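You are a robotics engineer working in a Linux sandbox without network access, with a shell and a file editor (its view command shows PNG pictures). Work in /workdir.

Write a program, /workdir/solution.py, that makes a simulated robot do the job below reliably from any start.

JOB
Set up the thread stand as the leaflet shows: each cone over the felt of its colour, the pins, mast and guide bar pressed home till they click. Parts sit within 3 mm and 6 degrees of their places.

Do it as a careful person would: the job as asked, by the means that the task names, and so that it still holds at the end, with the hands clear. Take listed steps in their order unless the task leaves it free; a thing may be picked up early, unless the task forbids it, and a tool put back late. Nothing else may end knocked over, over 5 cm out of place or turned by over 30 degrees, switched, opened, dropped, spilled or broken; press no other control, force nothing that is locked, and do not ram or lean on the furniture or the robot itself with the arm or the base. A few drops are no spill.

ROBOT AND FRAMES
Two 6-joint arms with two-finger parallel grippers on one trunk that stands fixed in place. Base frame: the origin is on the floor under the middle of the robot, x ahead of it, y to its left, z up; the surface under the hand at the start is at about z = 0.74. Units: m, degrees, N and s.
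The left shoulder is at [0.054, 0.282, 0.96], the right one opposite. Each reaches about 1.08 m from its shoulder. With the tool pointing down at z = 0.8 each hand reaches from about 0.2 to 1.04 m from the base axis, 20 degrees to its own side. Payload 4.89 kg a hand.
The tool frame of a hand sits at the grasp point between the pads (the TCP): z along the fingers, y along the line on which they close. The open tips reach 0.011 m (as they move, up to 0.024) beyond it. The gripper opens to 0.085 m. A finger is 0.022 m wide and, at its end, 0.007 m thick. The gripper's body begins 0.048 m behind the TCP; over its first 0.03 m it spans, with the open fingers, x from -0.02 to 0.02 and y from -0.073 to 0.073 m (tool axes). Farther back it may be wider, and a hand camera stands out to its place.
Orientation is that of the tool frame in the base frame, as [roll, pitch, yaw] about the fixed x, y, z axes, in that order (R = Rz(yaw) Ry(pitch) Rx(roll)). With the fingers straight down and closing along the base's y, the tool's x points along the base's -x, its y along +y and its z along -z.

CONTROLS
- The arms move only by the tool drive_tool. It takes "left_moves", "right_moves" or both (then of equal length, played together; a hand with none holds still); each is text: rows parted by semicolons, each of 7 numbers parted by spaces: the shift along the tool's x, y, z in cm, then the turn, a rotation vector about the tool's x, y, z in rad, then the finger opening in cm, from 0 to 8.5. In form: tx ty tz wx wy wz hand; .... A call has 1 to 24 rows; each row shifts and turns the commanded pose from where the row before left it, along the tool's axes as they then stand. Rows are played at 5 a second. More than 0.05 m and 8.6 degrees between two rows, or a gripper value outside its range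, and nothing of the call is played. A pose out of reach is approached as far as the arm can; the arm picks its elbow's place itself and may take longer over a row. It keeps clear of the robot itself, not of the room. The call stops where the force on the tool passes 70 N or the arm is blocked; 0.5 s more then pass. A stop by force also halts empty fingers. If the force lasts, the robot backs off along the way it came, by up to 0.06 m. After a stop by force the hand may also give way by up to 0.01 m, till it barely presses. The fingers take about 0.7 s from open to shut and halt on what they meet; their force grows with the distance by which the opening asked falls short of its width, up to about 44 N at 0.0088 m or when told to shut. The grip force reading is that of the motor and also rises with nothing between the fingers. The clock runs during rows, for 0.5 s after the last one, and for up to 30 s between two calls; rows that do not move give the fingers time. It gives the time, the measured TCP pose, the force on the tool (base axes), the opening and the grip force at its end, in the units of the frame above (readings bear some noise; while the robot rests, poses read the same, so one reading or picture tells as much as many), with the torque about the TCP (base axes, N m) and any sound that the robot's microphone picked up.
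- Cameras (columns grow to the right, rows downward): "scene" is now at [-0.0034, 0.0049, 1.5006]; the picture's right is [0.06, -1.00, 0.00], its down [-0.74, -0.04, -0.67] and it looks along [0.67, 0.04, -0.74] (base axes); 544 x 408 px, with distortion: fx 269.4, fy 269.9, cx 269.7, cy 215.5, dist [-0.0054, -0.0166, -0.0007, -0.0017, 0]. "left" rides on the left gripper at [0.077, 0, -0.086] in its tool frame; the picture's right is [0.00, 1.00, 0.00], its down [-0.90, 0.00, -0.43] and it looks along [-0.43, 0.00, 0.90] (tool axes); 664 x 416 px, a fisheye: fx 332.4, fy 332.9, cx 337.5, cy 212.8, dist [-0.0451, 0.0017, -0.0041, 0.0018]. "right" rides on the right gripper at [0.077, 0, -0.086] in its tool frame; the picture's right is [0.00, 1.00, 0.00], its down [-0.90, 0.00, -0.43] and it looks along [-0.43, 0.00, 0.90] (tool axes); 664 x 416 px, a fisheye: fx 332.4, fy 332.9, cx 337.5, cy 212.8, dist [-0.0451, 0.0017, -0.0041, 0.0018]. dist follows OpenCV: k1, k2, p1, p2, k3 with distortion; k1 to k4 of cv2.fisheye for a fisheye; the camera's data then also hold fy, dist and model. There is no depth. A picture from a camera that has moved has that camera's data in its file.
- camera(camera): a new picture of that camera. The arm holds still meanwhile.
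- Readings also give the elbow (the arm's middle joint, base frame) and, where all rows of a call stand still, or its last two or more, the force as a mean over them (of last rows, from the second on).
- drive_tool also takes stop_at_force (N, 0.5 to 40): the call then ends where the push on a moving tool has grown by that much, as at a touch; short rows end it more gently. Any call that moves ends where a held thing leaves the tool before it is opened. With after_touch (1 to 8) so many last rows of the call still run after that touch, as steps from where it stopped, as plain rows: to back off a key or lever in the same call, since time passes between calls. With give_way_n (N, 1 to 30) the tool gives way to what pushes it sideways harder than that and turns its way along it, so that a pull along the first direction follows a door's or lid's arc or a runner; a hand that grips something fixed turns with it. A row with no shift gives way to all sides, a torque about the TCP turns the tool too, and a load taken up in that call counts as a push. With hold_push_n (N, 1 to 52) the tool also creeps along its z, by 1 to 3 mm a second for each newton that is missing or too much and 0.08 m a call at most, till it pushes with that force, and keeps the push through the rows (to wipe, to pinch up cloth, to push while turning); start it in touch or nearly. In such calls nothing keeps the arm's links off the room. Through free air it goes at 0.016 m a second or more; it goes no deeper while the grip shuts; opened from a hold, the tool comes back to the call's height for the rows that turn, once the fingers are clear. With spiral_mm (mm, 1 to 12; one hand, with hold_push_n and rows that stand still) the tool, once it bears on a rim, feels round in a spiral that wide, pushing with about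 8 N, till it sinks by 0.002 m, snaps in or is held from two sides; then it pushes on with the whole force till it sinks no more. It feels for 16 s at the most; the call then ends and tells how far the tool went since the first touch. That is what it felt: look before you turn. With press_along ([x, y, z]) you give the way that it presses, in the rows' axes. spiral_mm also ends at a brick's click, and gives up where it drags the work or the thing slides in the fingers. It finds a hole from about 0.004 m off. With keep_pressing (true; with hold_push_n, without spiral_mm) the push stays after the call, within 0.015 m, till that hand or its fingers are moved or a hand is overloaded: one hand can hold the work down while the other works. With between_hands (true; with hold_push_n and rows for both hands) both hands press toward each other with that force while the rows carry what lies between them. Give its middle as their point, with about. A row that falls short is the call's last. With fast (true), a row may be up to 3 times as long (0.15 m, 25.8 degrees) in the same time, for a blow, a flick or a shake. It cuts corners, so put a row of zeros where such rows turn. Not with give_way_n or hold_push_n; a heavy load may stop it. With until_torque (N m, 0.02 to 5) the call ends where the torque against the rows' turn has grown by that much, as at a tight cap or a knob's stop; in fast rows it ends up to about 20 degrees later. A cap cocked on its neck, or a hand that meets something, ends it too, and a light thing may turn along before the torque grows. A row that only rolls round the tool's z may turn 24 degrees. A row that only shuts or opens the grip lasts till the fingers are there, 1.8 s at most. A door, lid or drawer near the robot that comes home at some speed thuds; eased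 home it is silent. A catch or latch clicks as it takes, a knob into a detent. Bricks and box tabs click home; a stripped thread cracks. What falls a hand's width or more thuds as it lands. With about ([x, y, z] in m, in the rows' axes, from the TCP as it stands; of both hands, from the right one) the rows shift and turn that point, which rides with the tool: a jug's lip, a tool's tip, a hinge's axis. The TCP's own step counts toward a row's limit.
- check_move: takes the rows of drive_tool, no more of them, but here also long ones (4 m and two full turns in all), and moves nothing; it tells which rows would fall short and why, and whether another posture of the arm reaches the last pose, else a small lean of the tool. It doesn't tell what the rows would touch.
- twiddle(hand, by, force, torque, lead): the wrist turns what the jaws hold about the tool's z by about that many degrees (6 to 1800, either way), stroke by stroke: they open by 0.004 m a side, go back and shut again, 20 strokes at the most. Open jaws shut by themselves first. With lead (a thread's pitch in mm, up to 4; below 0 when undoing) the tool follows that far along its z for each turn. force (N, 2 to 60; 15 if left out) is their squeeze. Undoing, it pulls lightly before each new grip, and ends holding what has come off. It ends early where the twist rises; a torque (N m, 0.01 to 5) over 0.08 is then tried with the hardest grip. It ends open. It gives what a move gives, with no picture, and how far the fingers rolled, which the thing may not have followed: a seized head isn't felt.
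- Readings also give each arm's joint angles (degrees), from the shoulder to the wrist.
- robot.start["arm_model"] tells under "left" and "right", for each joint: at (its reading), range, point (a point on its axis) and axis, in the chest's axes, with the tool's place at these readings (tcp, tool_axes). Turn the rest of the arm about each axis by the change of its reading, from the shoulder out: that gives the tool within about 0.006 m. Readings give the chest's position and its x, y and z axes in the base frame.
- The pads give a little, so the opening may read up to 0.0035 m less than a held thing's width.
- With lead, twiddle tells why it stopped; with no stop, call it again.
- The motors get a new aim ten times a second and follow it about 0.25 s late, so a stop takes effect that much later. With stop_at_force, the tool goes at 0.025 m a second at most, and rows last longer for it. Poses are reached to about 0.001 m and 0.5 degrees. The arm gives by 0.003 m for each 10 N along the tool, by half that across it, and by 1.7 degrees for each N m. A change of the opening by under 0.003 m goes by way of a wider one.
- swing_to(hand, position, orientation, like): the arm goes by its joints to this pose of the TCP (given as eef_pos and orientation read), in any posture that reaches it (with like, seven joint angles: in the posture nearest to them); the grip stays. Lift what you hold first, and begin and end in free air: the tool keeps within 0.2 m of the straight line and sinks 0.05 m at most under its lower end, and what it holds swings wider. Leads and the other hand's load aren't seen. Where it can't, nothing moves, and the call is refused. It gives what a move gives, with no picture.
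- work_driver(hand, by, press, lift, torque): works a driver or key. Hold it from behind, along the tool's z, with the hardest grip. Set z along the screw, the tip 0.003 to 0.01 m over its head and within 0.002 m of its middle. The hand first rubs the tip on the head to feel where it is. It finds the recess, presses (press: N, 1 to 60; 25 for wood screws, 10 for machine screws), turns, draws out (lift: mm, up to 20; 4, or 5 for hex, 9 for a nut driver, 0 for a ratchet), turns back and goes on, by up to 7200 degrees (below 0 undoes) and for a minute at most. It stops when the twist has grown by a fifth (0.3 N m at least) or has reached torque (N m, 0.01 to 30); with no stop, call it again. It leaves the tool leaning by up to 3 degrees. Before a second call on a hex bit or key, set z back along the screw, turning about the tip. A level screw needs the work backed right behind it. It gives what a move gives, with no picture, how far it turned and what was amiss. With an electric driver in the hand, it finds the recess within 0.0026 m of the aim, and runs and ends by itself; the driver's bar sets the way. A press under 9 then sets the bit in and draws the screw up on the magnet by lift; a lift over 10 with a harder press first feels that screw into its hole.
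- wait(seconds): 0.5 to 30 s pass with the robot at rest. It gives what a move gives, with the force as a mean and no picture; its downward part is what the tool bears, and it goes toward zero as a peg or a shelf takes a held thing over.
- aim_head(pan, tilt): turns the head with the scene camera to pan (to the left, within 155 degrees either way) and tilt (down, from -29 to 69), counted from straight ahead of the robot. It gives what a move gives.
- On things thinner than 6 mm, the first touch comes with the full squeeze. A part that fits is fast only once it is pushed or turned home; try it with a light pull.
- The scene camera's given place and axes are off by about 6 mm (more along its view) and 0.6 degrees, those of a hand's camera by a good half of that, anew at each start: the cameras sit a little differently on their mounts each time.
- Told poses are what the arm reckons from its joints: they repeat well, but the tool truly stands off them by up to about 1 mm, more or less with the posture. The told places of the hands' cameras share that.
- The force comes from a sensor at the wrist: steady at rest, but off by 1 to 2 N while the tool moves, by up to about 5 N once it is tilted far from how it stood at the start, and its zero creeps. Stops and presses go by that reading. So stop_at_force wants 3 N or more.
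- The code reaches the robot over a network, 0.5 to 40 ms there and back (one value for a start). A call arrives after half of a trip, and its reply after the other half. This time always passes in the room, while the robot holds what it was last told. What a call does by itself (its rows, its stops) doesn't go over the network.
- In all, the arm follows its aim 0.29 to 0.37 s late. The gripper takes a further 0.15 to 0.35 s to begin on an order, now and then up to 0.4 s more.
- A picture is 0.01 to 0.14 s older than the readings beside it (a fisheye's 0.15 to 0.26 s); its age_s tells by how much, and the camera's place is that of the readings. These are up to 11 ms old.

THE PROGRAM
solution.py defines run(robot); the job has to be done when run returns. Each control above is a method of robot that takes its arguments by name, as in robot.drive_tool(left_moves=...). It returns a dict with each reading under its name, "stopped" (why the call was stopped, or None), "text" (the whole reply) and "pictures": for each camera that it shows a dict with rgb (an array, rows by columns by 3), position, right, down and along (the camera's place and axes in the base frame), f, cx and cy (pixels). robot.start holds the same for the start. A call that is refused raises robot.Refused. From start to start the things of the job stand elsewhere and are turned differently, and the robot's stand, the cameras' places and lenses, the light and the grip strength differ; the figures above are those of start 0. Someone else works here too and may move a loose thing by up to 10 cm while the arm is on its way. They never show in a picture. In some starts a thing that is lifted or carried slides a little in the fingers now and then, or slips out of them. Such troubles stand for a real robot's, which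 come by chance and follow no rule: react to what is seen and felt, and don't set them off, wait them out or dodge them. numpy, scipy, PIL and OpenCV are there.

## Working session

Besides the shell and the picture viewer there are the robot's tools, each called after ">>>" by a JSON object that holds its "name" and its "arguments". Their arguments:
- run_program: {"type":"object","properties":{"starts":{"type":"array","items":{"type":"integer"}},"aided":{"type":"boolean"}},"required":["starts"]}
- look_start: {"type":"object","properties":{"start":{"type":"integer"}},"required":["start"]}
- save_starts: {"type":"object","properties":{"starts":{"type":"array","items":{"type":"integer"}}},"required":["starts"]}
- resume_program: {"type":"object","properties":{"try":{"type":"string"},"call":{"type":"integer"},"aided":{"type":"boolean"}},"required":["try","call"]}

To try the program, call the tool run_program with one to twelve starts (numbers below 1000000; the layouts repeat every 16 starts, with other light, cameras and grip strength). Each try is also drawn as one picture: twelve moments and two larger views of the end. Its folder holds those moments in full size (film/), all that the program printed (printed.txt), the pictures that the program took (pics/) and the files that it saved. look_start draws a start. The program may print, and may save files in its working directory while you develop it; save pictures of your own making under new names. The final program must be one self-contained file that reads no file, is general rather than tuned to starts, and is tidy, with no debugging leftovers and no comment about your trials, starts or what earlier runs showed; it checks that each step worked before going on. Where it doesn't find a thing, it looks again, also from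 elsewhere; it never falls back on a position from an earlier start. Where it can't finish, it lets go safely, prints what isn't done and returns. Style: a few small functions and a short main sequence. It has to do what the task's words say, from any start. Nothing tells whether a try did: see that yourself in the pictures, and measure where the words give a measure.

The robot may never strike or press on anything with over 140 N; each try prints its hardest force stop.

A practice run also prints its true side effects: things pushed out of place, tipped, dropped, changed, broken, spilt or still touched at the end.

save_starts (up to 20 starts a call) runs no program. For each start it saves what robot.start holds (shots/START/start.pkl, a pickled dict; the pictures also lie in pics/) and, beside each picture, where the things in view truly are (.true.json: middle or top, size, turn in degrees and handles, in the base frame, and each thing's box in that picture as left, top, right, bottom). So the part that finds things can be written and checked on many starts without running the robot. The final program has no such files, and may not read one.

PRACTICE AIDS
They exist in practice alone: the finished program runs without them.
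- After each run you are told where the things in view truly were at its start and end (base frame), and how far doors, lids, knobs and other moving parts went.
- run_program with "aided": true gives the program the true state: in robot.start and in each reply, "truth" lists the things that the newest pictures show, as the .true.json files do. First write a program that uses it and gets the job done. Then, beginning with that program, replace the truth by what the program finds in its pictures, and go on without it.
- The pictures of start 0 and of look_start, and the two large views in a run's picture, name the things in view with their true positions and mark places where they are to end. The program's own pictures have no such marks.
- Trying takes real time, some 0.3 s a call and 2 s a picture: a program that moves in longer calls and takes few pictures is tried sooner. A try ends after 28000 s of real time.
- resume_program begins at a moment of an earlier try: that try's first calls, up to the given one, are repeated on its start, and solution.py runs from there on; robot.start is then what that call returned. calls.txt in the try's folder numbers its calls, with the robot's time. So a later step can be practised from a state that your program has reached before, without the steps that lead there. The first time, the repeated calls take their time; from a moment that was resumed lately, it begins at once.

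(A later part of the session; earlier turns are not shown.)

```bash
cd /workdir && head -3 src/z_exp.py && cat dev/ed.py && wc -l src/*.py && cat src/d_world.py
```

```text
EXPERIMENT=dict(drops=4,kinds=None)
_ga=Logged.__getattr__
def _getattr(s,n):
def sub(p,a,b):
    s=open(p).read(); assert s.count(a)==1,(p,a,s.count(a)); open(p,'w').write(s.replace(a,b))
def between(p,a,b,new):
    s=open(p).read(); i=s.index(a); j=s.index(b,i) if b else len(s); open(p,'w').write(s[:i]+new+s[j:])
A,B,C,D,E=['/workdir/src/'+n for n in('a_models.py','b_vision.py','c_arm.py','d_world.py','e_work.py')]
  172 src/a_models.py
  313 src/b_vision.py
  209 src/c_arm.py
  404 src/d_world.py
  569 src/e_work.py
   57 src/z_debug.py
   54 src/z_exp.py
 1778 total
# ---------------------------------------------------------------- the table and what is on it

LOOSE = ["bar"] + [colour + " cone" for colour in FELTS] + ["cap"] * 3 + ["holder"] * 3
TILTS = {"base": (0,), "block": (0,), "pin": (94.5, 106, 80), "mast": (90.65,), "bar": (0, 90, 180),
         "holder": (0, 112, 180), "cone": (0, 94, 180), "cap": (0, 123, 180)}
LOOKOUTS = [np.array([x, y, TABLE]) for x in (0.45, 0.75) for y in (-0.38, 0, 0.38)]


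@dataclass(eq=False)
class Thing:
    """A thing; its place is given on its carrier (base or block), if it has one."""
    kind: str
    place: np.ndarray = None
    carrier: "Thing" = None
    last: np.ndarray = None    # where it was lost
    home: bool = False

    @property
    def pose(self):
        return self.carrier.pose @ self.place if self.carrier else self.place

    @property
    def known(self):
        return self.place is not None and (not self.carrier or self.carrier.known)

    def layers(self):
        return placed(self.pose, LOOKS[self.kind])

    def lose(self):
        self.last, self.place, self.carrier = apply(self.pose, MIDDLES[self.kind]), None, None


def resting(kind, tilts=None):
    """The poses in which a thing may rest on the table, at the origin."""
    sizes, poses = np.ptp(CORNERS[kind], axis=0), []
    for tilt in tilts or TILTS[family(kind)]:
        if tilt % 180 == 0 and sizes[0] == sizes[1]:
            yaws = [0]
        else:
            yaws = range(0, 360, 5 if sizes.max() > 0.1 else 20)
        poses += [turn("z", yaw) @ turn("x", tilt) @ turn("z", spin)
                  for yaw in yaws for spin in ((0, 90) if kind == "mast" else (0,))]
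    return [on_table(kind, pose) for pose in poses]


def top_of(kind, pose):
    return apply(pose, CORNERS[kind])[:, 2].max()


def on_table(kind, pose):
    return raised(pose, TABLE - apply(pose, CORNERS[kind])[:, 2].min())


def hinge_of(pose):
    """The heading of the level axis about which a pose is tilted."""
    return np.degrees(np.arctan2(pose[0, 2], -pose[1, 2]))


def lying_flat(kind, pose):
    """The exact pose of a rod that lies on the bare table; None if it lies otherwise."""
    spin = 90 * (kind == "mast" and abs(pose[2, 0]) > 0.7)
    flat = turn("z", hinge_of(pose)) @ turn("x", TILTS[kind][0]) @ turn("z", spin)
    flat = on_table(kind, shifted(flat, apply(pose, MIDDLES[kind]) - apply(flat, MIDDLES[kind])))
    ends = [(0, 0, 0), 2 * MIDDLES[kind]]
    return flat if np.abs(apply(pose, ends) - apply(flat, ends)).max() < 0.007 else None


class World:
    """The robot and what it knows of the things."""

    def __init__(self, robot):
        self.robot = robot
        self.arms = [Arm(robot, "left"), Arm(robot, "right")]
        self.head_correction = np.eye(4)
        self.failed_grasps = []
        self.leaflet, self.base, self.block = Thing("leaflet"), Thing("base"), Thing("block")
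        self.parts = [Thing(kind) for kind in LOOSE]
        self.parts += [Thing(kind, place, self.block) for kind, place in RACK]

    def things(self, but=()):
        return [thing for thing in [self.leaflet, self.base, self.block] + self.parts
                if thing.known and thing not in but and thing.carrier not in but]

    def cloud(self, but=()):
        return np.vstack([apply(thing.pose, CORNERS[thing.kind]) for thing in self.things(but)])

    def headroom(self, points):
        """How far the points stay over the table, the base and the block."""
        heights = points[:, 2] - TABLE
        for carrier in (self.base, self.block):
            if carrier.known:
                size = CORNERS[carrier.kind].max(0)
                over = np.abs(apply(inv(carrier.pose), points)[:, :2]) < size[:2] - 0.002
                heights = heights - size[2] * over.all(1)
        return heights.min()

    def carried(self, carrier):
        """The layers of a thing with all that is on it, in its own frame."""
        layers = LOOKS[carrier.kind]
        for part in self.parts:
            if part.carrier is carrier:
                layers = layers + placed(part.place, LOOKS[part.kind])
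        return layers

    def busy_arm(self):
        return next((arm for arm in self.arms if arm.part), None)

    def arm_for(self, point):
        """The hand that looks at a point: the one that holds a part, or else the nearer one."""
        return self.busy_arm() or self.arms[int(point[1] < 0)]

    def go(self, arm, goal):
        """Move one hand, with the other one out of its way."""
        self.park(but=arm)
        arm.travel(goal, self.cloud())

    def park(self, but=None):
        for arm in self.arms:
            if arm is not but and apart(arm.pose, arm.rest) > 0.02:
                arm.travel(arm.rest, self.cloud())

    def overview(self):
        reply = self.robot.camera(camera="scene")
        view = View(reply["pictures"]["scene"], self.head_correction)
        log_view(None, reply, view)  #D
        return view

    def look_over(self, arm, point, heading, lowest):
        """A picture from the lowest clear pose over a point, drawn in till it is in reach."""
        cloud, bearing = self.cloud(), arm.bearing(point)
        for inward in np.arange(0, 0.4, 0.02):
            for height in np.arange(lowest, 1.1, 0.02):
                tool = (frame((*point[:2], height)) @ turn("z", bearing) @ frame((-inward, 0, 0))
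                        @ turn("z", heading) @ FINGERS_DOWN)
                gap = min(arm.clearance(tool, arm.opening, cloud), arm.load_clearance(tool, cloud))
                if arm.posture(tool)[0] > 0 and gap > 0.03:
                    self.go(arm, tool)
                    return arm.look()
        raise Trouble("there is no clear place to look from")

    def spot(self, view, thing, tilts=None):
        """Where a picture may show a thing, as (score, pose), best first; others are left out."""
        def allowed(point, margin):
            reach = min(np.linalg.norm(point[:2] - arm.axis[:2]) for arm in self.arms)
            if point[0] < 0.34 - margin or abs(point[1]) > 0.6 + margin or reach > 1.05 + margin:
                return False
            if thing.kind in RODS and np.linalg.norm(point - view.pose[:3, 3]) > 0.48 + margin:
                return False
            foot = view.project([*point[:2], TABLE])
            return margin > 0 or cv2.pointPolygonTest(sheet, tuple(foot), False) < 0

        corners = view.project(apply(self.leaflet.pose, CORNERS["leaflet"]))
        sheet = cv2.convexHull(np.float32(corners))
        hidden, colour = view.hidden.copy(), main_colour(thing.kind)
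        self.hide_others(view, thing)
        finds = search(view, self.carried(thing), resting(thing.kind, tilts), allowed, colour)
        view.hidden = hidden
        return finds

    def hide_others(self, view, thing, but=()):
        """Leave out of a picture the known parts, and what else has the colour of a thing."""
        colour = main_colour(thing.kind)
        for other in self.things(but=[thing, self.leaflet, *but]):
            view.hide([layer for layer in other.layers()
                       if layer[0] == colour or other in self.parts])
        if thing.kind in RODS:
            view.hide(placed(self.leaflet.pose @ frame((-0.012, 0, 0)), LOOKS["leaflet"]))
            for slab in filter(lambda slab: slab.known, (self.base, self.block)):
                layers = LOOKS[slab.kind]
                pose = refine([view], layers, slab.pose, (3, 3, 0.5, 0.05, 0.05, 1), (5, 3))[0]
                view.explain(pose, layers)


def main_colour(kind):
    """The colour by which a thing is picked out."""
    if kind in RODS:
        return "shiny"
    colours = [colour for colour, _ in LOOKS[kind] if colour]
    return colours[1] if kind == "base" or family(kind) == "cone" else colours[0]


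def find_leaflet(view):
    layers, slope = LOOKS["leaflet"], turn("y", LEAFLET_LEAN - 90)
    finds = [match([view], layers, frame((x, y, TABLE)) @ turn("z", yaw) @ slope, (0, 0, 0), 0.09)
             for x in (0.93, 1.05) for y in (-0.15, 0, 0.15) for yaw in range(-16, 17, 4)]
    pose = max(finds, key=lambda find: find[0])[1]
    return refine([view], layers, pose, (20, 20, 0.1, 0.05, 0.05, 5))[0]


def survey(world, view):
    """Place all the things that a picture of the whole table shows."""
    loose = [world.base, world.block] + [part for part in world.parts if not part.carrier]
    for thing in loose:
        thing.place = None
    world.leaflet.place = find_leaflet(view)
    for thing in loose:
        thing.place = next((pose for _, pose in world.spot(view, thing, tilts=(0,))), None)
        log_thing("survey", thing, 0)  #D


def measure_carrier(world, view, thing, anywhere=False):
    """Fit the base or the block in a hand's picture; gives its pose there, or None."""
    marks = LOOKS[thing.kind]
    marks = marks + [(None, shape) for _, shape in world.carried(thing)[len(marks):]]
    pose, share = refine([view], marks, thing.pose, (4, 4, 0.7, 0.05, 0.05, 3), (4, 3, 3))
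    if share < 0.7 and anywhere:
        starts = [thing.pose] + [start for _, start in world.spot(view, thing)[:1]]
        pose, share = best_fit([view], marks, starts, (8, 8, 2, 0.05, 0.05, 4), (14, 8, 4, 3, 3))
    if share >= 0.6:
        thing.place = raised(pose, TABLE - pose[2, 3])
    log_thing("carrier", thing, share, pose)  #D
    return pose if share >= 0.6 else None


def inspect_carrier(world, thing, pose):
    """Measure the base or the block from high over a pose; True if it is found."""
    thing.place = pose
    for _ in range(3):
        point = thing.pose[:3, 3]
        arm = world.arm_for(point)
        crosswise = yaw_of(thing.pose) + 90 * (thing is world.base) - arm.bearing(point)
        view = world.look_over(arm, point, (crosswise + 90) % 180 - 90, 0.98)
        if measure_carrier(world, view, thing, anywhere=True) is None:
            break
        if np.linalg.norm(thing.pose[:3, 3] - point) < 0.03:
            return True
    thing.lose()
    return False


def sockets(world, kind, point):
    """The poses in which a part may sit on the base or in the block near a point."""
    poses = [carrier.pose @ place for carrier, places in ((world.base, SEATS), (world.block, RACK))
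             for name, place in places if name == kind and carrier.known]
    return [pose for pose in poses if np.linalg.norm(pose[:2, 3] - point[:2]) < 0.08]


def foot_first(views, pose):
    """The mast's pose, end over end if the other end has the thicker collar."""
    def collar(end):
        line = apply(raised(end, 0.004), np.outer(np.linspace(0.005, 0.025, 41), UP))
        widths = []
        for view in views:
            pixels = view.project(line)
            level = view.sample(view.rgb.mean(2), pixels)
            if not view.sample(view.hidden, pixels, 1).any():
                widths.append(ramp(level / np.percentile(level, 60), 0.75, 0.25).sum() / 2)
        log("collar", np.round(widths, 1))  #D
        return np.mean(widths or [5.2])

    return max(pose, pose @ frame(2 * MIDDLES["mast"]) @ turn("x", 180), key=collar)


def examine(world, part, point, views):
    """How well the pictures show a part near a point, and its pose."""
    poses = [shifted(pose, (point - apply(pose, MIDDLES[part.kind])) * (1 - UP))
             for pose in resting(part.kind)] + sockets(world, part.kind, point)
    under = [other for other in world.things() if other.carrier and other.kind != part.kind
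             and np.linalg.norm(other.pose[:2, 3] - point[:2]) < 0.02]
    for view in views:
        world.hide_others(view, part, but=under)
    merit, pose = recognise(views, part.kind, poses, world.headroom)
    log_thing(f"study tilt {tilt_of(pose):.0f}", part, merit, pose)  #D
    if tilt_of(pose) < 5:
        pose = frame(pose[:3, 3]) @ turn("z", yaw_of(pose))
    elif part.kind == "mast" and tilt_of(pose) > 60:
        pose = foot_first(views, pose)
    return merit, pose


def study(world, part, point):
    """Look at a point from three sides; gives how well the part shows there, and its pose.

    A rod may have rolled or bounced, so round where it was lost the search goes wider.
    """
    arm = world.arm_for(point)
    arm.opening = 0.085
    tops = [top_of(part.kind, pose) for pose in sockets(world, part.kind, point)]
    lowest = max([0.85] + tops) + 0.04
    views = [world.look_over(arm, point, heading, lowest) for heading in (-110, 0, 110)]
    log_study(world, part, point, None, None)  #D
    best = examine(world, part, point, views)
    for yaw in range(0, 360, 60) if part.kind in RODS and point is part.last else ():
        if best[0] < 0.85:
            aside = examine(world, part, point + 0.055 * turn("z", yaw)[:3, 0], views)
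            best = max(best, aside, key=lambda find: find[0])
    return best


def clues(world, thing):
    """Where a thing may be, picture by picture: over where it was lost, then all over the table."""
    def spotted(view):
        return [pose for _, pose in world.spot(view, thing)[:2]]

    near = LOOKOUTS[1] if thing.last is None else thing.last
    for point in [near, None] + sorted(LOOKOUTS, key=lambda point: np.linalg.norm(point - near)):
        if point is None:
            world.park()
            yield spotted(world.overview())
        else:
            yield spotted(world.look_over(world.arm_for(point), point, 0, 1.0))


def find_part(world, part):
    """Study where a part was lost and where pictures hint at it; the longer, the less is asked."""
    studied = [] if part.last is None else [part.last]
    finds = [(0, None)] + [study(world, part, point) for point in studied]
    rounds = clues(world, part)
    for needed in (0.95, 0.8, 0.65, 0.6, 0.55, 0.5, 0.5, 0.5, 0.5):
        merit, pose = max(finds, key=lambda find: find[0])
        if merit > needed:
            part.place = pose
            return
        for pose in next(rounds, []):
            point = apply(pose, MIDDLES[part.kind])
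            log_thing(f"spotted tilt {tilt_of(pose):.0f}", part, 0, pose)  #D
            fresh = all(np.linalg.norm((point - seen)[:2]) > 0.02 for seen in studied)
            if fresh and finds[-1][0] < 0.95:
                studied.append(point)
                finds.append(study(world, part, point))


def find(world, thing):
    """Look for a thing whose place isn't known."""
    if thing in world.parts:
        find_part(world, thing)
    else:
        any(inspect_carrier(world, thing, pose) for poses in clues(world, thing) for pose in poses)
    if not thing.known:
        raise Trouble(f"the {thing.kind} is nowhere to be seen")


def locate(world, carrier):
    """Measure the base or the block afresh, wherever it has got to."""
    if not (carrier.known and inspect_carrier(world, carrier, carrier.pose)):
        find(world, carrier)


def calibrate(world, arm):
    """Find how the hand's camera sits on its mount, from the base seen at several wrist turns."""
    layers, sights = LOOKS["base"], []
    for heading, lowest in ((0, 0.97), (-80, 0.87), (0, 0.87), (80, 0.87)):
        view = world.look_over(arm, world.base.pose[:3, 3], heading, lowest)
        if measure_carrier(world, view, world.base, anywhere=True) is None:
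            raise Trouble("the base is not where it was")
        pose = refine([view], layers, world.base.pose, (4, 4, 4, 1, 1, 2), (4, 3, 3))[0]
        points, *edges = find_edges(view, placed(pose, layers), 3)
        sights.append((view, apply(inv(pose), points), *edges))

    def unpack(amounts):
        mount = frame(amounts[:3] * 0.003, amounts[3:6] * 0.006)
        x, y, yaw = amounts[6:] * 0.05
        return mount, world.base.pose @ frame((x, y, 0), (0, 0, yaw))

    def misses(amounts):
        mount, base = unpack(amounts)
        rows = [amounts * np.repeat([1, 10, 1], 3)]    # a twist of the camera hardly shows
        for view, *edges, weights in sights:
            view.pose = view.told @ mount
            rows.append(edge_misses(view, base, *edges) * weights)
        return np.concatenate(rows)

    fit = least_squares(misses, np.zeros(9), loss="soft_l1", f_scale=0.5)
    log("calibration", arm.name, (fit.x[:3] * 3).round(2), np.degrees(fit.x[3:6] * 0.006).round(2), np.percentile(np.abs(fit.fun), [50, 80, 95]).round(2))  #D
    if np.percentile(np.abs(fit.fun), 80) > 1.0:
        raise Trouble("the base moved between the pictures")
    arm.correction, world.base.place = unpack(fit.x)


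def correct_head(world, view):
    """Set the head camera's pose right by the base, whose place the hands have measured."""
    layers = LOOKS["base"]
    score, pose = match([view], layers, world.base.pose, (0, 0, 0), 0.045)
    seen = refine([view], layers, pose, (5, 5, 0.1, 0.05, 0.05, 1), (3, 2, 2))[0]
    rays = [p[:3, 3] - view.pose[:3, 3] for p in (seen, world.base.pose)]
    twist = np.cross(*[ray / np.linalg.norm(ray) for ray in rays])
    if score > 0.4 and np.linalg.norm(twist) < 0.04:
        world.head_correction = world.head_correction @ frame(rotvec=twist @ view.pose[:3, :3])
        view.pose = view.told @ world.head_correction


def prepare(world):
    """Clear the view, find the things and calibrate the three cameras."""
    world.robot.aim_head(pan=0, tilt=46)
    for arm in world.arms:
        if apart(arm.pose, arm.rest) > 0.02:
            arm.move([raised(arm.pose, max(1.05 - arm.pose[2, 3], 0)), arm.rest])
    survey(world, world.overview())
    for carrier in (world.base, world.block):
        if not carrier.known:
            find(world, carrier)
    for arm in world.arms:
        calibrate(world, arm)
    world.park()
    view = world.overview()
    correct_head(world, view)
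    survey(world, view)
    locate(world, world.block)
    for thing in [world.base] + world.parts:
        if not thing.known:
            find(world, thing)
    return True
```

```bash
cd /workdir && cat src/e_work.py
```

```text
# ---------------------------------------------------------------- choosing grasps

@dataclass
class Way:
    """How a kind of part is handled (metres)."""
    stroke: float    # from first meeting its socket or pin to home
    tips: float      # height of the fingertips on it when it stands
    width: float     # its width between the pads there
    waist: float     # where on its axis it is best taken when it has fallen over
    girth: float     # its width there
    turns: int       # in how many turns about its axis it looks the same
    clicks: bool = False
    slides: float = 0    # the last stretch it goes by itself, where the pin would meet the palm
    shifts: tuple = (0,)    # other waists, along its length


WAYS = {"pin": Way(0.0115, 0.066, 0.008, 0.04, 0.008, 24, True, shifts=np.arange(-1, 7) * 0.01),
        "holder": Way(0.0905, 0.007, 0.025, 0.0015, 0.048, 24, slides=0.017),
        "cone": Way(0.0875, 0.032, 0.045, 0.045, 0.044, 24),
        "cap": Way(0.0195, 0.0045, 0.017, 0.0015, 0.032, 24),
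        "mast": Way(0.0115, 0.105, 0.011, 0.07, 0.012, 2, True, shifts=np.arange(-4, 7) * 0.01),
        "bar": Way(0.0115, 0.003, 0.018, 0.008, 0.016, 2, True, shifts=np.arange(-3, 4) * 0.03)}
NO_WAY = 100
MEETING = (0.55, 0, 1.05)


def way_of(kind):
    return WAYS[family(kind)]


def spins(count):
    return np.arange(count) * 360 / count


@dataclass
class Grasp:
    """A way to take a part: the tool's pose in the part's frame, and what speaks against it."""
    arm: Arm
    hold: np.ndarray
    width: float
    opening: float
    cost: float = 0


def strain(arm, tool, rise, opening, cloud):
    """How awkward it is for a hand to be at a pose and to rise from it."""
    poses = [tool, raised(tool, rise)]
    spare = min(arm.posture(pose)[0] for pose in poses)
    if spare < 0:
        return NO_WAY
    gap = min(arm.clearance(pose, opening, cloud) for pose in poses)
    return (abs(arm.posture(tool)[1]) / 120 + 2 * ramp(spare, 0.015, 0)
            + 8 * ramp(gap, 0.025, 0) ** 2 + NO_WAY * (gap < 0.003))


def finger_room(world, tool, *openings):
    """How far the fingers stay over the table, the base and the block."""
    corners = np.vstack([box_corners(hand_boxes(opening)[3:]) for opening in openings])
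    return world.headroom(apply(tool, corners.reshape(-1, 3)))


def workable(world, part, holds, width, opening):
    """The grasps that either hand can make of these (hold, cost) pairs, the easiest first."""
    cloud, grasps = world.cloud(but=[part]), []
    for hold, cost in holds:
        tool = part.pose @ hold
        if finger_room(world, tool, opening) > 0:
            cost += 4 * sum(apart(tool, failed) < 0.02 for failed in world.failed_grasps)
            grasps += [Grasp(arm, hold, width, opening,
                             cost + strain(arm, tool, 0.06, opening, cloud)) for arm in world.arms]
    return sorted((grasp for grasp in grasps if grasp.cost < NO_WAY), key=lambda grasp: grasp.cost)


def top_holds(kind, lean, turns):
    """Holds from above, leaning about the line on which the fingers close."""
    way, slant = way_of(kind), np.radians(lean)
    aside = min(0.012 * np.sin(slant), 0.006)
    height = way.tips + 0.005 * np.cos(slant) + (0.011 - aside) * np.sin(slant)
    hold = (frame((0, 0, height)) @ turn("y", -lean) @ FINGERS_DOWN
            @ frame((-aside, 0, 0.005 - fingertip(way.width))))
    return [turn("z", spin) @ hold for spin in spins(4 if kind == "mast" else turns)]


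def standing_grasps(world, part, lean):
    """Grasps of an upright part; of a round one, only the easiest for each hand."""
    way = way_of(part.kind)
    holds = [(hold, lean / 5) for hold in top_holds(part.kind, lean, way.turns)]
    grasps = workable(world, part, holds, way.width, way.width + 0.026)
    easiest = {grasp.arm: grasp for grasp in reversed(grasps)}
    return grasps if way.turns == 2 else list(easiest.values())


def hinges(part):
    """Headings of the level axes about which a part can be turned upright."""
    if part.kind == "bar":
        return [yaw_of(part.pose), yaw_of(part.pose) + 180]
    if abs(part.pose[2, 2]) < 0.9:
        return [hinge_of(part.pose)]
    return yaw_of(part.pose) + spins(6)


def lying_grasps(world, part, hinge, tips=(0,), play=0.026):
    """Grasps of a part however it lies, closing along its hinge (a bar: across it)."""
    way, holds = way_of(part.kind), []
    opening, lengthwise = way.girth + play, UP
    if part.kind == "bar":
        hinge, lengthwise = hinge + 90, np.eye(3)[0]
    for shift, lean, tip, heading in product(way.shifts, range(-40, 61, 10), tips, (90, 270)):
        waist = apply(part.pose, UP * way.waist + lengthwise * shift)
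        tool = (frame(waist) @ turn("z", hinge) @ turn("x", lean) @ turn("y", tip)
                @ turn("z", heading) @ FINGERS_DOWN @ frame((0, 0, 0.005 - fingertip(way.girth))))
        rise = max(0.003 - finger_room(world, tool, way.girth, opening), 0)
        cost = abs(lean) / 30 + abs(tip) / 4 + 30 * abs(shift) + 5 * ramp(rise, 0.008, 0.014)
        under = waist[2] - box_bottoms(tool, hand_boxes(way.girth)[3:]).min()
        if rise < (under - 0.0015 if part.kind in RODS else 0.014):
            holds.append((inv(part.pose) @ raised(tool, rise), cost))
    return workable(world, part, holds, way.girth, opening)


def best_placing(world, arm, part, seat, grip):
    """The easiest turn of the part on its seat: (strain, the seat turned so)."""
    way, options = way_of(part.kind), []
    under = [other for other in world.parts if other.carrier is world.base
             and np.linalg.norm((other.place - seat)[:2, 3]) < 0.01]
    cloud = world.cloud(but=[part] + under)
    for spin in spins(way.turns):
        goal = seat @ turn("z", spin)
        tool = world.base.pose @ goal @ inv(grip)
        along_row = abs(tool[:3, 1] @ world.base.pose[:3, 1])
        options.append((strain(arm, tool, way.stroke + 0.025, way.width + 0.026, cloud) + along_row,
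                        goal))
    return min(options, key=lambda option: option[0])


def plan(world, part, seat):
    """The best grasp with which to take an upright part straight to its seat, or None."""
    best, least = None, NO_WAY
    for lean in (0, 8, 16, 24, 30, 36) if tilt_of(part.pose) < 15 else ():
        for grasp in standing_grasps(world, part, lean):
            if grasp.cost < least:
                cost = grasp.cost + best_placing(world, grasp.arm, part, seat, inv(grasp.hold))[0]
                best, least = min((best, least), (grasp, cost), key=lambda option: option[1])
        if least < 3:
            break
    if best: log(f"plan {part.kind}: {best.arm.name} cost {least:.1f} lean {180 - tilt_of(best.hold):.0f} roll {best.arm.posture(part.pose @ best.hold)[1]:.0f}")  #D
    return best


def meeting(part, give, receive, cloud):
    """Where a part passes between two hands that lean toward each other: (strain, its pose)."""
    one, other = give.hold[:3, 2], receive.hold[:3, 2]
    if not -0.6 < one @ other < 0.8:
        return NO_WAY, None
    left, up = (other - one) * give.arm.side, -(one + other)
    attitude = np.eye(4)
    attitude[:3, :3] = [axis / np.linalg.norm(axis) for axis in (np.cross(left, up), left, up)]
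    pose = frame(MEETING) @ attitude @ frame(-MIDDLES[part.kind])
    cost = sum(strain(grasp.arm, pose @ grasp.hold, 0.03, grasp.opening, cloud)
               for grasp in (give, receive))
    if cost < NO_WAY:
        giver = np.vstack(box_pieces(hand_boxes(give.opening)))
        gap = box_distance(apply(inv(receive.hold) @ give.hold, giver), hand_boxes(receive.opening))
        cost += 8 * ramp(gap, 0.025, 0) ** 2 + NO_WAY * (gap < 0.008)
    return cost + 2 * abs(give.hold[:3, 1] @ receive.hold[:3, 1]), pose


def plan_pass(world, part, seat):
    """How one hand can pick up a fallen part and pass it to the other, for a hold from above.

    Gives both grasps and the part's pose between the hands, or None.
    """
    if part.kind in RODS and lying_flat(part.kind, part.pose) is not None:
        part.place = lying_flat(part.kind, part.pose)
    elif part.kind != "bar":
        return None
    way, cloud = way_of(part.kind), world.cloud(but=[part])
    receives = [Grasp(arm, hold, way.width, way.width + 0.026,
                      lean / 5 + best_placing(world, arm, part, seat, inv(hold))[0])
                for arm in world.arms for lean in (0, 16, 30)
                for hold in top_holds(part.kind, lean, min(way.turns, 4))]
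    best, least = None, NO_WAY
    for give in lying_grasps(world, part, hinges(part)[0]):
        for receive in receives:
            if receive.arm is not give.arm and give.cost + receive.cost < least:
                cost, pose = meeting(part, give, receive, cloud)
                if give.cost + receive.cost + cost < least:
                    best, least = (give, receive, pose), give.cost + receive.cost + cost
    if best: log(f"pass {part.kind}: {best[0].arm.name} gives, cost {least:.1f} ({best[0].cost:.1f} {best[1].cost:.1f}) at {best[0].hold[:3, 3].round(3)} lean {180 - tilt_of(part.pose @ best[0].hold):.0f} / {180 - tilt_of(best[1].hold):.0f} meet {180 - tilt_of(best[2] @ best[0].hold):.0f} rolls {best[0].arm.posture(best[2] @ best[0].hold)[1]:.0f} {best[1].arm.posture(best[2] @ best[1].hold)[1]:.0f} cross {best[0].hold[:3, 1] @ best[1].hold[:3, 1]:.1f}")  #D
    return best


def best_spot(world, part, grasp, attitude):
    """The tool's pose that puts a part down on a free place, tilted as given, or None."""
    arm, cloud = grasp.arm, world.cloud(but=[part])
    others = cKDTree(cloud[:, :2])
    spots = np.array([(x, y * arm.side) for x in np.arange(0.54, 0.83, 0.04)
                      for y in np.arange(-0.1, 0.39, 0.04)])
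    room = (np.minimum(others.query(spots)[0], 0.13)
            - 0.15 * np.linalg.norm(spots - (0.6, 0.2 * arm.side), axis=1))
    corners, middle = apply(attitude, CORNERS[part.kind]), apply(attitude, MIDDLES[part.kind])
    fingers = box_bottoms(attitude @ grasp.hold, hand_boxes(grasp.width)[3:])
    centred = shifted(attitude, (*-middle[:2], -min(corners[:, 2].min(), fingers.min())))
    options, opening = [], min(grasp.width + 0.02, grasp.opening)
    for spot in spots[np.argsort(-room)[:12:3]]:
        for yaw in spins(12):
            pose = frame((*spot, TABLE + 0.001)) @ turn("z", yaw) @ centred
            cost = strain(arm, pose @ grasp.hold, 0.06, opening, cloud)
            if cost < NO_WAY:
                gap = others.query(apply(pose, CORNERS[part.kind])[:, :2])[0].min()
                options.append((cost + pose[0, 2] + 8 * ramp(gap, 0.06, 0) ** 2, pose @ grasp.hold))
    return min(options, key=lambda option: option[0], default=(NO_WAY, None))[1]


def turned(part, hinge, tilt):
    """A part's attitude with the hinge along x, turned toward upright till it has that tilt."""
    by = tilt - tilt_of(part.pose)
    return turn("x", by if part.kind in RODS else min(by, 0)) @ turn("z", -hinge) @ part.pose


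def plan_turnover(world, part, tips, play):
    """How to put a part down as nearly upright as can be: (grasp, the tool's pose then)."""
    tilt = tilt_of(part.pose)  #D
    grasps = [(hinge, grasp) for hinge in hinges(part)
              for grasp in lying_grasps(world, part, hinge, tips, play)]
    shorts = (0,) if part.kind in RODS else (0, 10, 20, 30)
    for rest in TILTS[family(part.kind)]:
        options = [(grasp.cost + short / 5, grasp, turned(part, hinge, rest + short))
                   for short in shorts for hinge, grasp in grasps]
        options = [option for option in options if (option[2] @ option[1].hold)[2, 2] < -0.5]
        for _, grasp, attitude in sorted(options, key=lambda option: option[0])[:20]:
            tool = best_spot(world, part, grasp, attitude)
            if tool is not None:
                log(f"turnover {part.kind}: {grasp.arm.name} cost {_:.1f} tilt {tilt:.0f}->{tilt_of(tool @ inv(grasp.hold)):.0f} leans {180 - tilt_of(part.pose @ grasp.hold):.0f} {180 - tilt_of(tool):.0f} rolls {grasp.arm.posture(part.pose @ grasp.hold)[1]:.0f} {grasp.arm.posture(tool)[1]:.0f}", tool[:3, 3])  #D
                return grasp, tool
    return None, None


# ---------------------------------------------------------------- taking and putting down

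def measure_part(view, part):
    """Update the place of a part from a close picture; False if it isn't there."""
    layers, pose = LOOKS[part.kind], part.pose
    if not part.carrier:
        pose = match([view], layers, pose, MIDDLES[part.kind], 0.022)[1]
    spin = 4 if part.kind == "bar" else 0.05
    pose, share = refine([view], layers, pose, (3, 3, 0.3, 0.05, 0.05, spin),
                         (5, 3, 3) if part.carrier else (10, 6, 3, 3))
    log_thing("measured", part, share, pose)  #D
    if share > 0.45:
        part.place = inv(part.carrier.pose) @ pose if part.carrier else pose
    return share > 0.45


def approach(world, part, grasp, rise):
    """Bring the open hand over a part and look at it; True if it is where it was expected."""
    arm, expected, carrier = grasp.arm, part.pose, part.carrier
    arm.opening = grasp.opening
    world.go(arm, raised(expected @ grasp.hold, rise))
    just_studied = part.last is not None and not carrier
    if tilt_of(expected) > 15 or measure_part(arm.look(), part) or just_studied:
        return apart(part.pose, expected) < 0.012
    if carrier:
        locate(world, carrier)
    if apart(part.pose, expected) < 0.002:
        part.lose()
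    return False


def close_on(arm, tool, kind, grasp):
    """Shut the hand on a part if it got to its place; False, and open, if the part isn't in it.

    The pads centre the part and lay it along them, so only the rest of the hand's miss counts.
    """
    if apart(arm.pose, tool) > 0.006:
        return False
    arm.set_fingers(0)
    miss = inv(arm.pose) @ tool
    arm.grip = frame(miss[:3, 3] * (1, 0, 1), rotvec_of(miss) * (0, 1, 0)) @ inv(grasp.hold)
    if kind == "mast" and (abs(arm.grip[1, 0]) > 0.7) != (arm.gap > 0.01):
        arm.grip = arm.grip @ turn("z", 90)
        log("mast turned")  #D
    if abs(arm.gap - grasp.width) < 0.007:
        return True
    log("   gap", arm.gap)  #D
    arm.set_fingers(grasp.opening)
    return False


def take(world, part, grasp):
    """Take a part and lift it clear; False if it has moved in the meantime."""
    arm = grasp.arm
    tips = box_bottoms(part.pose @ grasp.hold, hand_boxes(grasp.opening)).min()
    rise = top_of(part.kind, part.pose) + 0.025 - tips
    if not approach(world, part, grasp, rise):
        return False
    tool = part.pose @ grasp.hold
    arm.move([raised(tool, rise - 0.02)], 0.015)
    deeper = 0.0025 if part.kind in RODS and tilt_of(part.pose) > 15 else 0
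    if arm.drive([raised(tool, -deeper)], 0.008, stop_at_force=6):
        log("   touched", ((arm.pose - tool)[:3, 3] * 1000).round(1), arm.force, f"lean {180 - tilt_of(tool):.0f}")  #D
        arm.move([raised(arm.pose, 0.001)])
    shut = close_on(arm, tool, part.kind, grasp)
    part.lose()
    if not shut:
        world.failed_grasps.append(tool)
        arm.drive([raised(arm.pose, rise)])
        raise Trouble(f"the fingers did not get the {part.kind}")
    arm.part = part
    log_grip("shut", arm, part)  #D
    arm.move([raised(arm.pose, 0.016)], 0.006)
    arm.move([raised(arm.pose, 0.02)], 0.02)
    return True


def hand_over(world, give, receive, pose):
    """Pass the held part to the other hand, in mid-air."""
    giver, taker, part = give.arm, receive.arm, give.arm.part
    world.go(giver, pose @ give.hold)
    held = shifted(inv(give.hold), (giver.grip - inv(give.hold))[:3, 3])
    tool, back = giver.pose @ held @ receive.hold, frame((0, 0, -0.09))
    taker.opening = receive.opening
    taker.travel(tool @ back, np.vstack([world.cloud(), giver.cloud()]))
    taker.drive([tool], 0.008, stop_at_force=6)
    if close_on(taker, tool, part.kind, receive):
        giver.part, taker.part = None, part
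        log_grip("passed", taker, part)  #D
        giver.set_fingers(give.opening)
    empty, full = (giver, taker) if taker.part else (taker, giver)
    empty.move([empty.pose @ back], 0.015)
    empty.travel(empty.rest, np.vstack([world.cloud(), full.cloud()]))
    if giver.part:
        let_go(world, giver)
        raise Trouble(f"the {part.kind} did not pass to the other hand")


def put_down(world, arm, tool):
    """Lower the held part to the table, let it go and draw the hand back."""
    world.go(arm, raised(tool, 0.03))
    arm.drive([raised(tool, -0.004)], 0.006, stop_at_force=4)
    arm.forget()
    arm.opening = min(arm.gap + 0.02, 0.085)
    arm.drive([raised(arm.pose, 0.002)], still=4)
    back = shifted(arm.pose, -0.06 * arm.pose[:3, 2] * (1 - UP))
    arm.move([back, raised(back, 0.08)], 0.01)


def let_go(world, arm):
    """Put the held part down on a free place, as nearly at rest as the grip allows."""
    grasp = Grasp(arm, inv(arm.grip), arm.gap, 0.085)
    tilts = (92, 75, 55, 25) if arm.part.kind in RODS else (0,)
    attitudes = [turn("x", tilt) for tilt in tilts] + [FINGERS_DOWN @ arm.grip]
    for attitude in sorted(attitudes, key=lambda attitude: abs(tilt_of(attitude) - tilts[0]) // 10):
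        tool = best_spot(world, arm.part, grasp, attitude)
        if tool is not None:
            return put_down(world, arm, tool)
    raise Trouble(f"there is no room for the {arm.part.kind}")


def fetch(world, kind, seat):
    """Do the next thing toward having a part of that kind in a hand; gives that hand, or None."""
    part = min((part for part in world.parts if part.kind == kind and not part.home),
               key=lambda part: part.known)
    if not part.known:
        find(world, part.carrier or part)
    if not way_of(kind).clicks and tilt_of(part.pose) < 6:
        if apart(part.pose, world.base.pose @ seat) < 0.004:
            part.place, part.carrier, part.home = seat, world.base, True
            return None
    grasp = plan(world, part, seat)
    if grasp:
        return grasp.arm if take(world, part, grasp) else None
    passing = plan_pass(world, part, seat)
    if passing:
        if take(world, part, passing[0]):
            hand_over(world, *passing)
        return world.busy_arm()
    for tips, play in ((0, -7, 7), 0.026), (range(-30, 31, 10), 0.013), (range(-30, 31, 10), 0.004):
        grasp, tool = plan_turnover(world, part, tips, play)
        if grasp:
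            return put_down(world, grasp.arm, tool) if take(world, part, grasp) else None
    part.lose()
    raise Trouble(f"no hand can get at the {kind}")


# ---------------------------------------------------------------- fitting

# Where a part is tried, along the tool's x and y, the likeliest place first. The hand's camera
# looks from one side and places a held part a little too far from itself.
POKES = sorted(((0.0015 * (i + j % 2 / 2), 0.0013 * j) for i in range(-4, 4) for j in range(-2, 3)),
               key=lambda poke: np.hypot(poke[0] / 1.3, poke[1]))[:19] - np.array([0.0007, 0])
BESIDE = (0, 0.005)


def measure_grip(arm, view):
    """Update how the held part sits in the fingers; False if it can't be made out.

    How far a rod has slid along itself doesn't show well, and is left to be felt.
    """
    layers, held, rod = LOOKS[arm.part.kind], arm.pose @ arm.grip, arm.part.kind in RODS
    pivot = arm.pose @ frame((0, 0, 0.012))
    freedom = (1, 0.7, 0.5, 0.1, 0.8, 0.3) if rod else (1.5, 0.7, 0.5, 0.1, 0.4, 0.3)
    pose, share = refine([view], layers, held, freedom, (6, 3, 3), pivot)
    log_grip(f"in hand {share:.2f}", arm, arm.part, pose)  #D
    if share < 0.78 or apart(pose, held) > 0.003:
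        slips = product(range(-12, 13, 2), [0]) if rod else product((0, -8, 8), range(0, 25, 4))
        starts = [raised(pivot @ turn("y", swing) @ inv(pivot) @ held, -slide / 1000)
                  for swing, slide in slips]
        freedom = (0.7, 0.7, 0.3, 0.1, 2, 0.3) if rod else (1.2, 0.7, 2, 0.3, 3, 0.3)
        fits = [refine([view], layers, start, freedom, (6, 3, 3), pivot) for start in starts]
        pose, share = max([(pose, share + (0.08 if rod else 0.02))] + fits, key=lambda fit: fit[1])
        log_grip(f"  again {share:.2f}", arm, arm.part, pose)  #D
    if share > (0.65 if rod else 0.45):
        arm.grip = inv(arm.pose) @ pose
    view.hide(placed(arm.pose @ arm.grip, layers))
    return rod or share > 0.45


def align(world, arm, seat):
    """Bring the held part over its seat, by a picture of both; gives the seat's pose, or None."""
    part = arm.part
    if not world.base.known:
        find(world, world.base)
    cost, spun = best_placing(world, arm, part, seat, arm.grip)
    if cost >= NO_WAY:
        return let_go(world, arm)
    world.go(arm, raised(world.base.pose @ spun @ inv(arm.grip), way_of(part.kind).stroke + 0.022))
    view = arm.look()
    if not measure_grip(arm, view):
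        return let_go(world, arm)
    base = measure_carrier(world, view, world.base)
    if base is None:
        return locate(world, world.base)
    off = np.linalg.norm((arm.pose @ arm.grip - base @ spun)[:2, 3])
    return base @ spun if off < 0.008 else None


def hover(arm, home, poke, height):
    """Bring the tool to a height over a pose, and a little aside."""
    start = shifted(home, np.array([*poke, height]) @ [np.cross(UP, home[:3, 1]), home[:3, 1], UP])
    arm.move([raised(arm.aim, max((start - arm.aim)[2, 3], 0)), start], 0.015)


def touch_down(arm, home, lowest):
    """Lower the held part till it meets something; gives the tool's height over a pose.

    A hard touch would swing a slender part round in the fingers.
    """
    step, force = (0.0015, 3) if way_of(arm.part.kind).clicks else (0.005, 4)
    arm.drive([raised(arm.aim, lowest - (arm.aim - home)[2, 3])], step, stop_at_force=force)
    log_grip("lowered", arm, arm.part, goal=home @ arm.grip)  #D
    return (arm.pose - home)[2, 3]


def feel_slide(arm, goal):
    """Touch down beside the hole, and note how far the part has slid in the fingers."""
    home, rim = goal @ inv(arm.grip), way_of(arm.part.kind).stroke
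    hover(arm, home, BESIDE, rim + 0.02)
    slide = touch_down(arm, home, -0.008) - rim
    arm.grip = inv(arm.pose) @ raised(arm.pose @ arm.grip, -slide)
    log(f"slide {slide * 1000:.1f}")  #D
    return abs(slide)


def insert(arm, goal, pokes):
    """Lower the part onto its seat, feeling for the hole; False if it doesn't go in."""
    way, arm.heard = way_of(arm.part.kind), ""
    if way.clicks and feel_slide(arm, goal) > 0.0015:
        return "snap" in arm.heard
    home, lowest = goal @ inv(arm.grip), way.slides or -0.008
    for poke in pokes:
        hover(arm, home, poke, way.stroke + 0.006)
        sunk = way.stroke - touch_down(arm, home, lowest)
        if way.clicks and 0.0006 < sunk < 0.003:
            sunk = way.stroke - touch_down(arm, home, lowest)
        if "snap" in arm.heard or sunk > (0.003 if way.clicks else 0.008):
            return True
    return False


def press_home(arm):
    """Press the held part down till it clicks; False if the fingers slide on it instead."""
    start = arm.pose
    for force in (25, 35, 35):
        arm.drive([], still=8, hold_push_n=force, press_along=list(-arm.pose[2, :3]))
        log("pressed", arm.part.kind, arm.force, ((arm.pose - start)[:3, 3] * 1000).round(1), arm.heard)  #D
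        if "snap" in arm.heard or apart(arm.pose, start) > 0.02:
            break
    return "snap" in arm.heard


def release(world, arm, seat):
    """Let go of a fitted part, rise clear of it and see that it sits on its seat."""
    way = way_of(arm.part.kind)
    part = arm.forget()
    arm.set_fingers(way.width + 0.026)
    part.place, part.carrier = seat, world.base
    top = max(top_of(part.kind, part.pose), part.pose[2, 3] + way.stroke)
    arm.move([raised(arm.pose, top + 0.025 + arm.overhang(arm.pose) - arm.pose[2, 3])], 0.02)
    view = arm.look()
    measure_carrier(world, view, world.base)
    pose, share = refine([view], LOOKS[part.kind], part.pose, (2, 2, 1, 0.05, 0.05, 2), (5, 3, 3))
    log_thing("seated", part, share, pose)  #D
    part.home = way.clicks or (share > 0.45 and abs((pose - part.pose)[2, 3]) < 0.003)
    if not part.home:
        part.lose()


def install(world, arm, seat):
    """Put the held part on its seat, with a fresh look each time that it doesn't go in."""
    kind = arm.part.kind
    for count in (7, 7, 19, 19):
        goal = align(world, arm, seat)
        if goal is None:
            return
        inside = insert(arm, goal, POKES[:count])
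        if inside and (not way_of(kind).clicks or press_home(arm)):
            return release(world, arm, seat)
        arm.drive([raised(arm.pose, 0.045 if inside else 0.02)], 0.01)
        if inside:
            break
    let_go(world, arm)
    raise Trouble(f"the {kind} did not go in")


def fit(world, kind, seat):
    """Go on with one step of the leaflet from wherever it stands; True once it is done."""
    arm = world.busy_arm() or fetch(world, kind, seat)
    if arm:
        install(world, arm, seat)
    return any(part.home and part.place is seat for part in world.parts)


# ---------------------------------------------------------------- the job

def finish(world):
    """Put down what is still held and take the hands away."""
    if world.busy_arm():
        let_go(world, world.busy_arm())
    world.park()
    return True


def persist(tries, action, *details):
    """Repeat an action till it tells that it is done; False if it never does.

    A picture that shows nothing to fit ends in an error of numpy or OpenCV.
    """
    for _ in range(tries):
        try:
            if action(*details):
                return True
        except (Trouble, ValueError, cv2.error) as trouble:
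            print(trouble)
            log("TROUBLE", trouble)  #D
    return False


def run(robot):
    robot = Logged(robot)  #D
    world, to_do = World(robot), list(SEATS)
    if persist(3, prepare, world):
        if DBG.get("experiment"): return DBG["experiment"](world)  #D
        while to_do and persist(14, fit, world, *to_do[0]):
            to_do.pop(0)
    persist(3, finish, world)
    log_all(world.overview())  #D
    print("not done: " + ", ".join(kind for kind, _ in to_do) if to_do else "the stand is set up")
```

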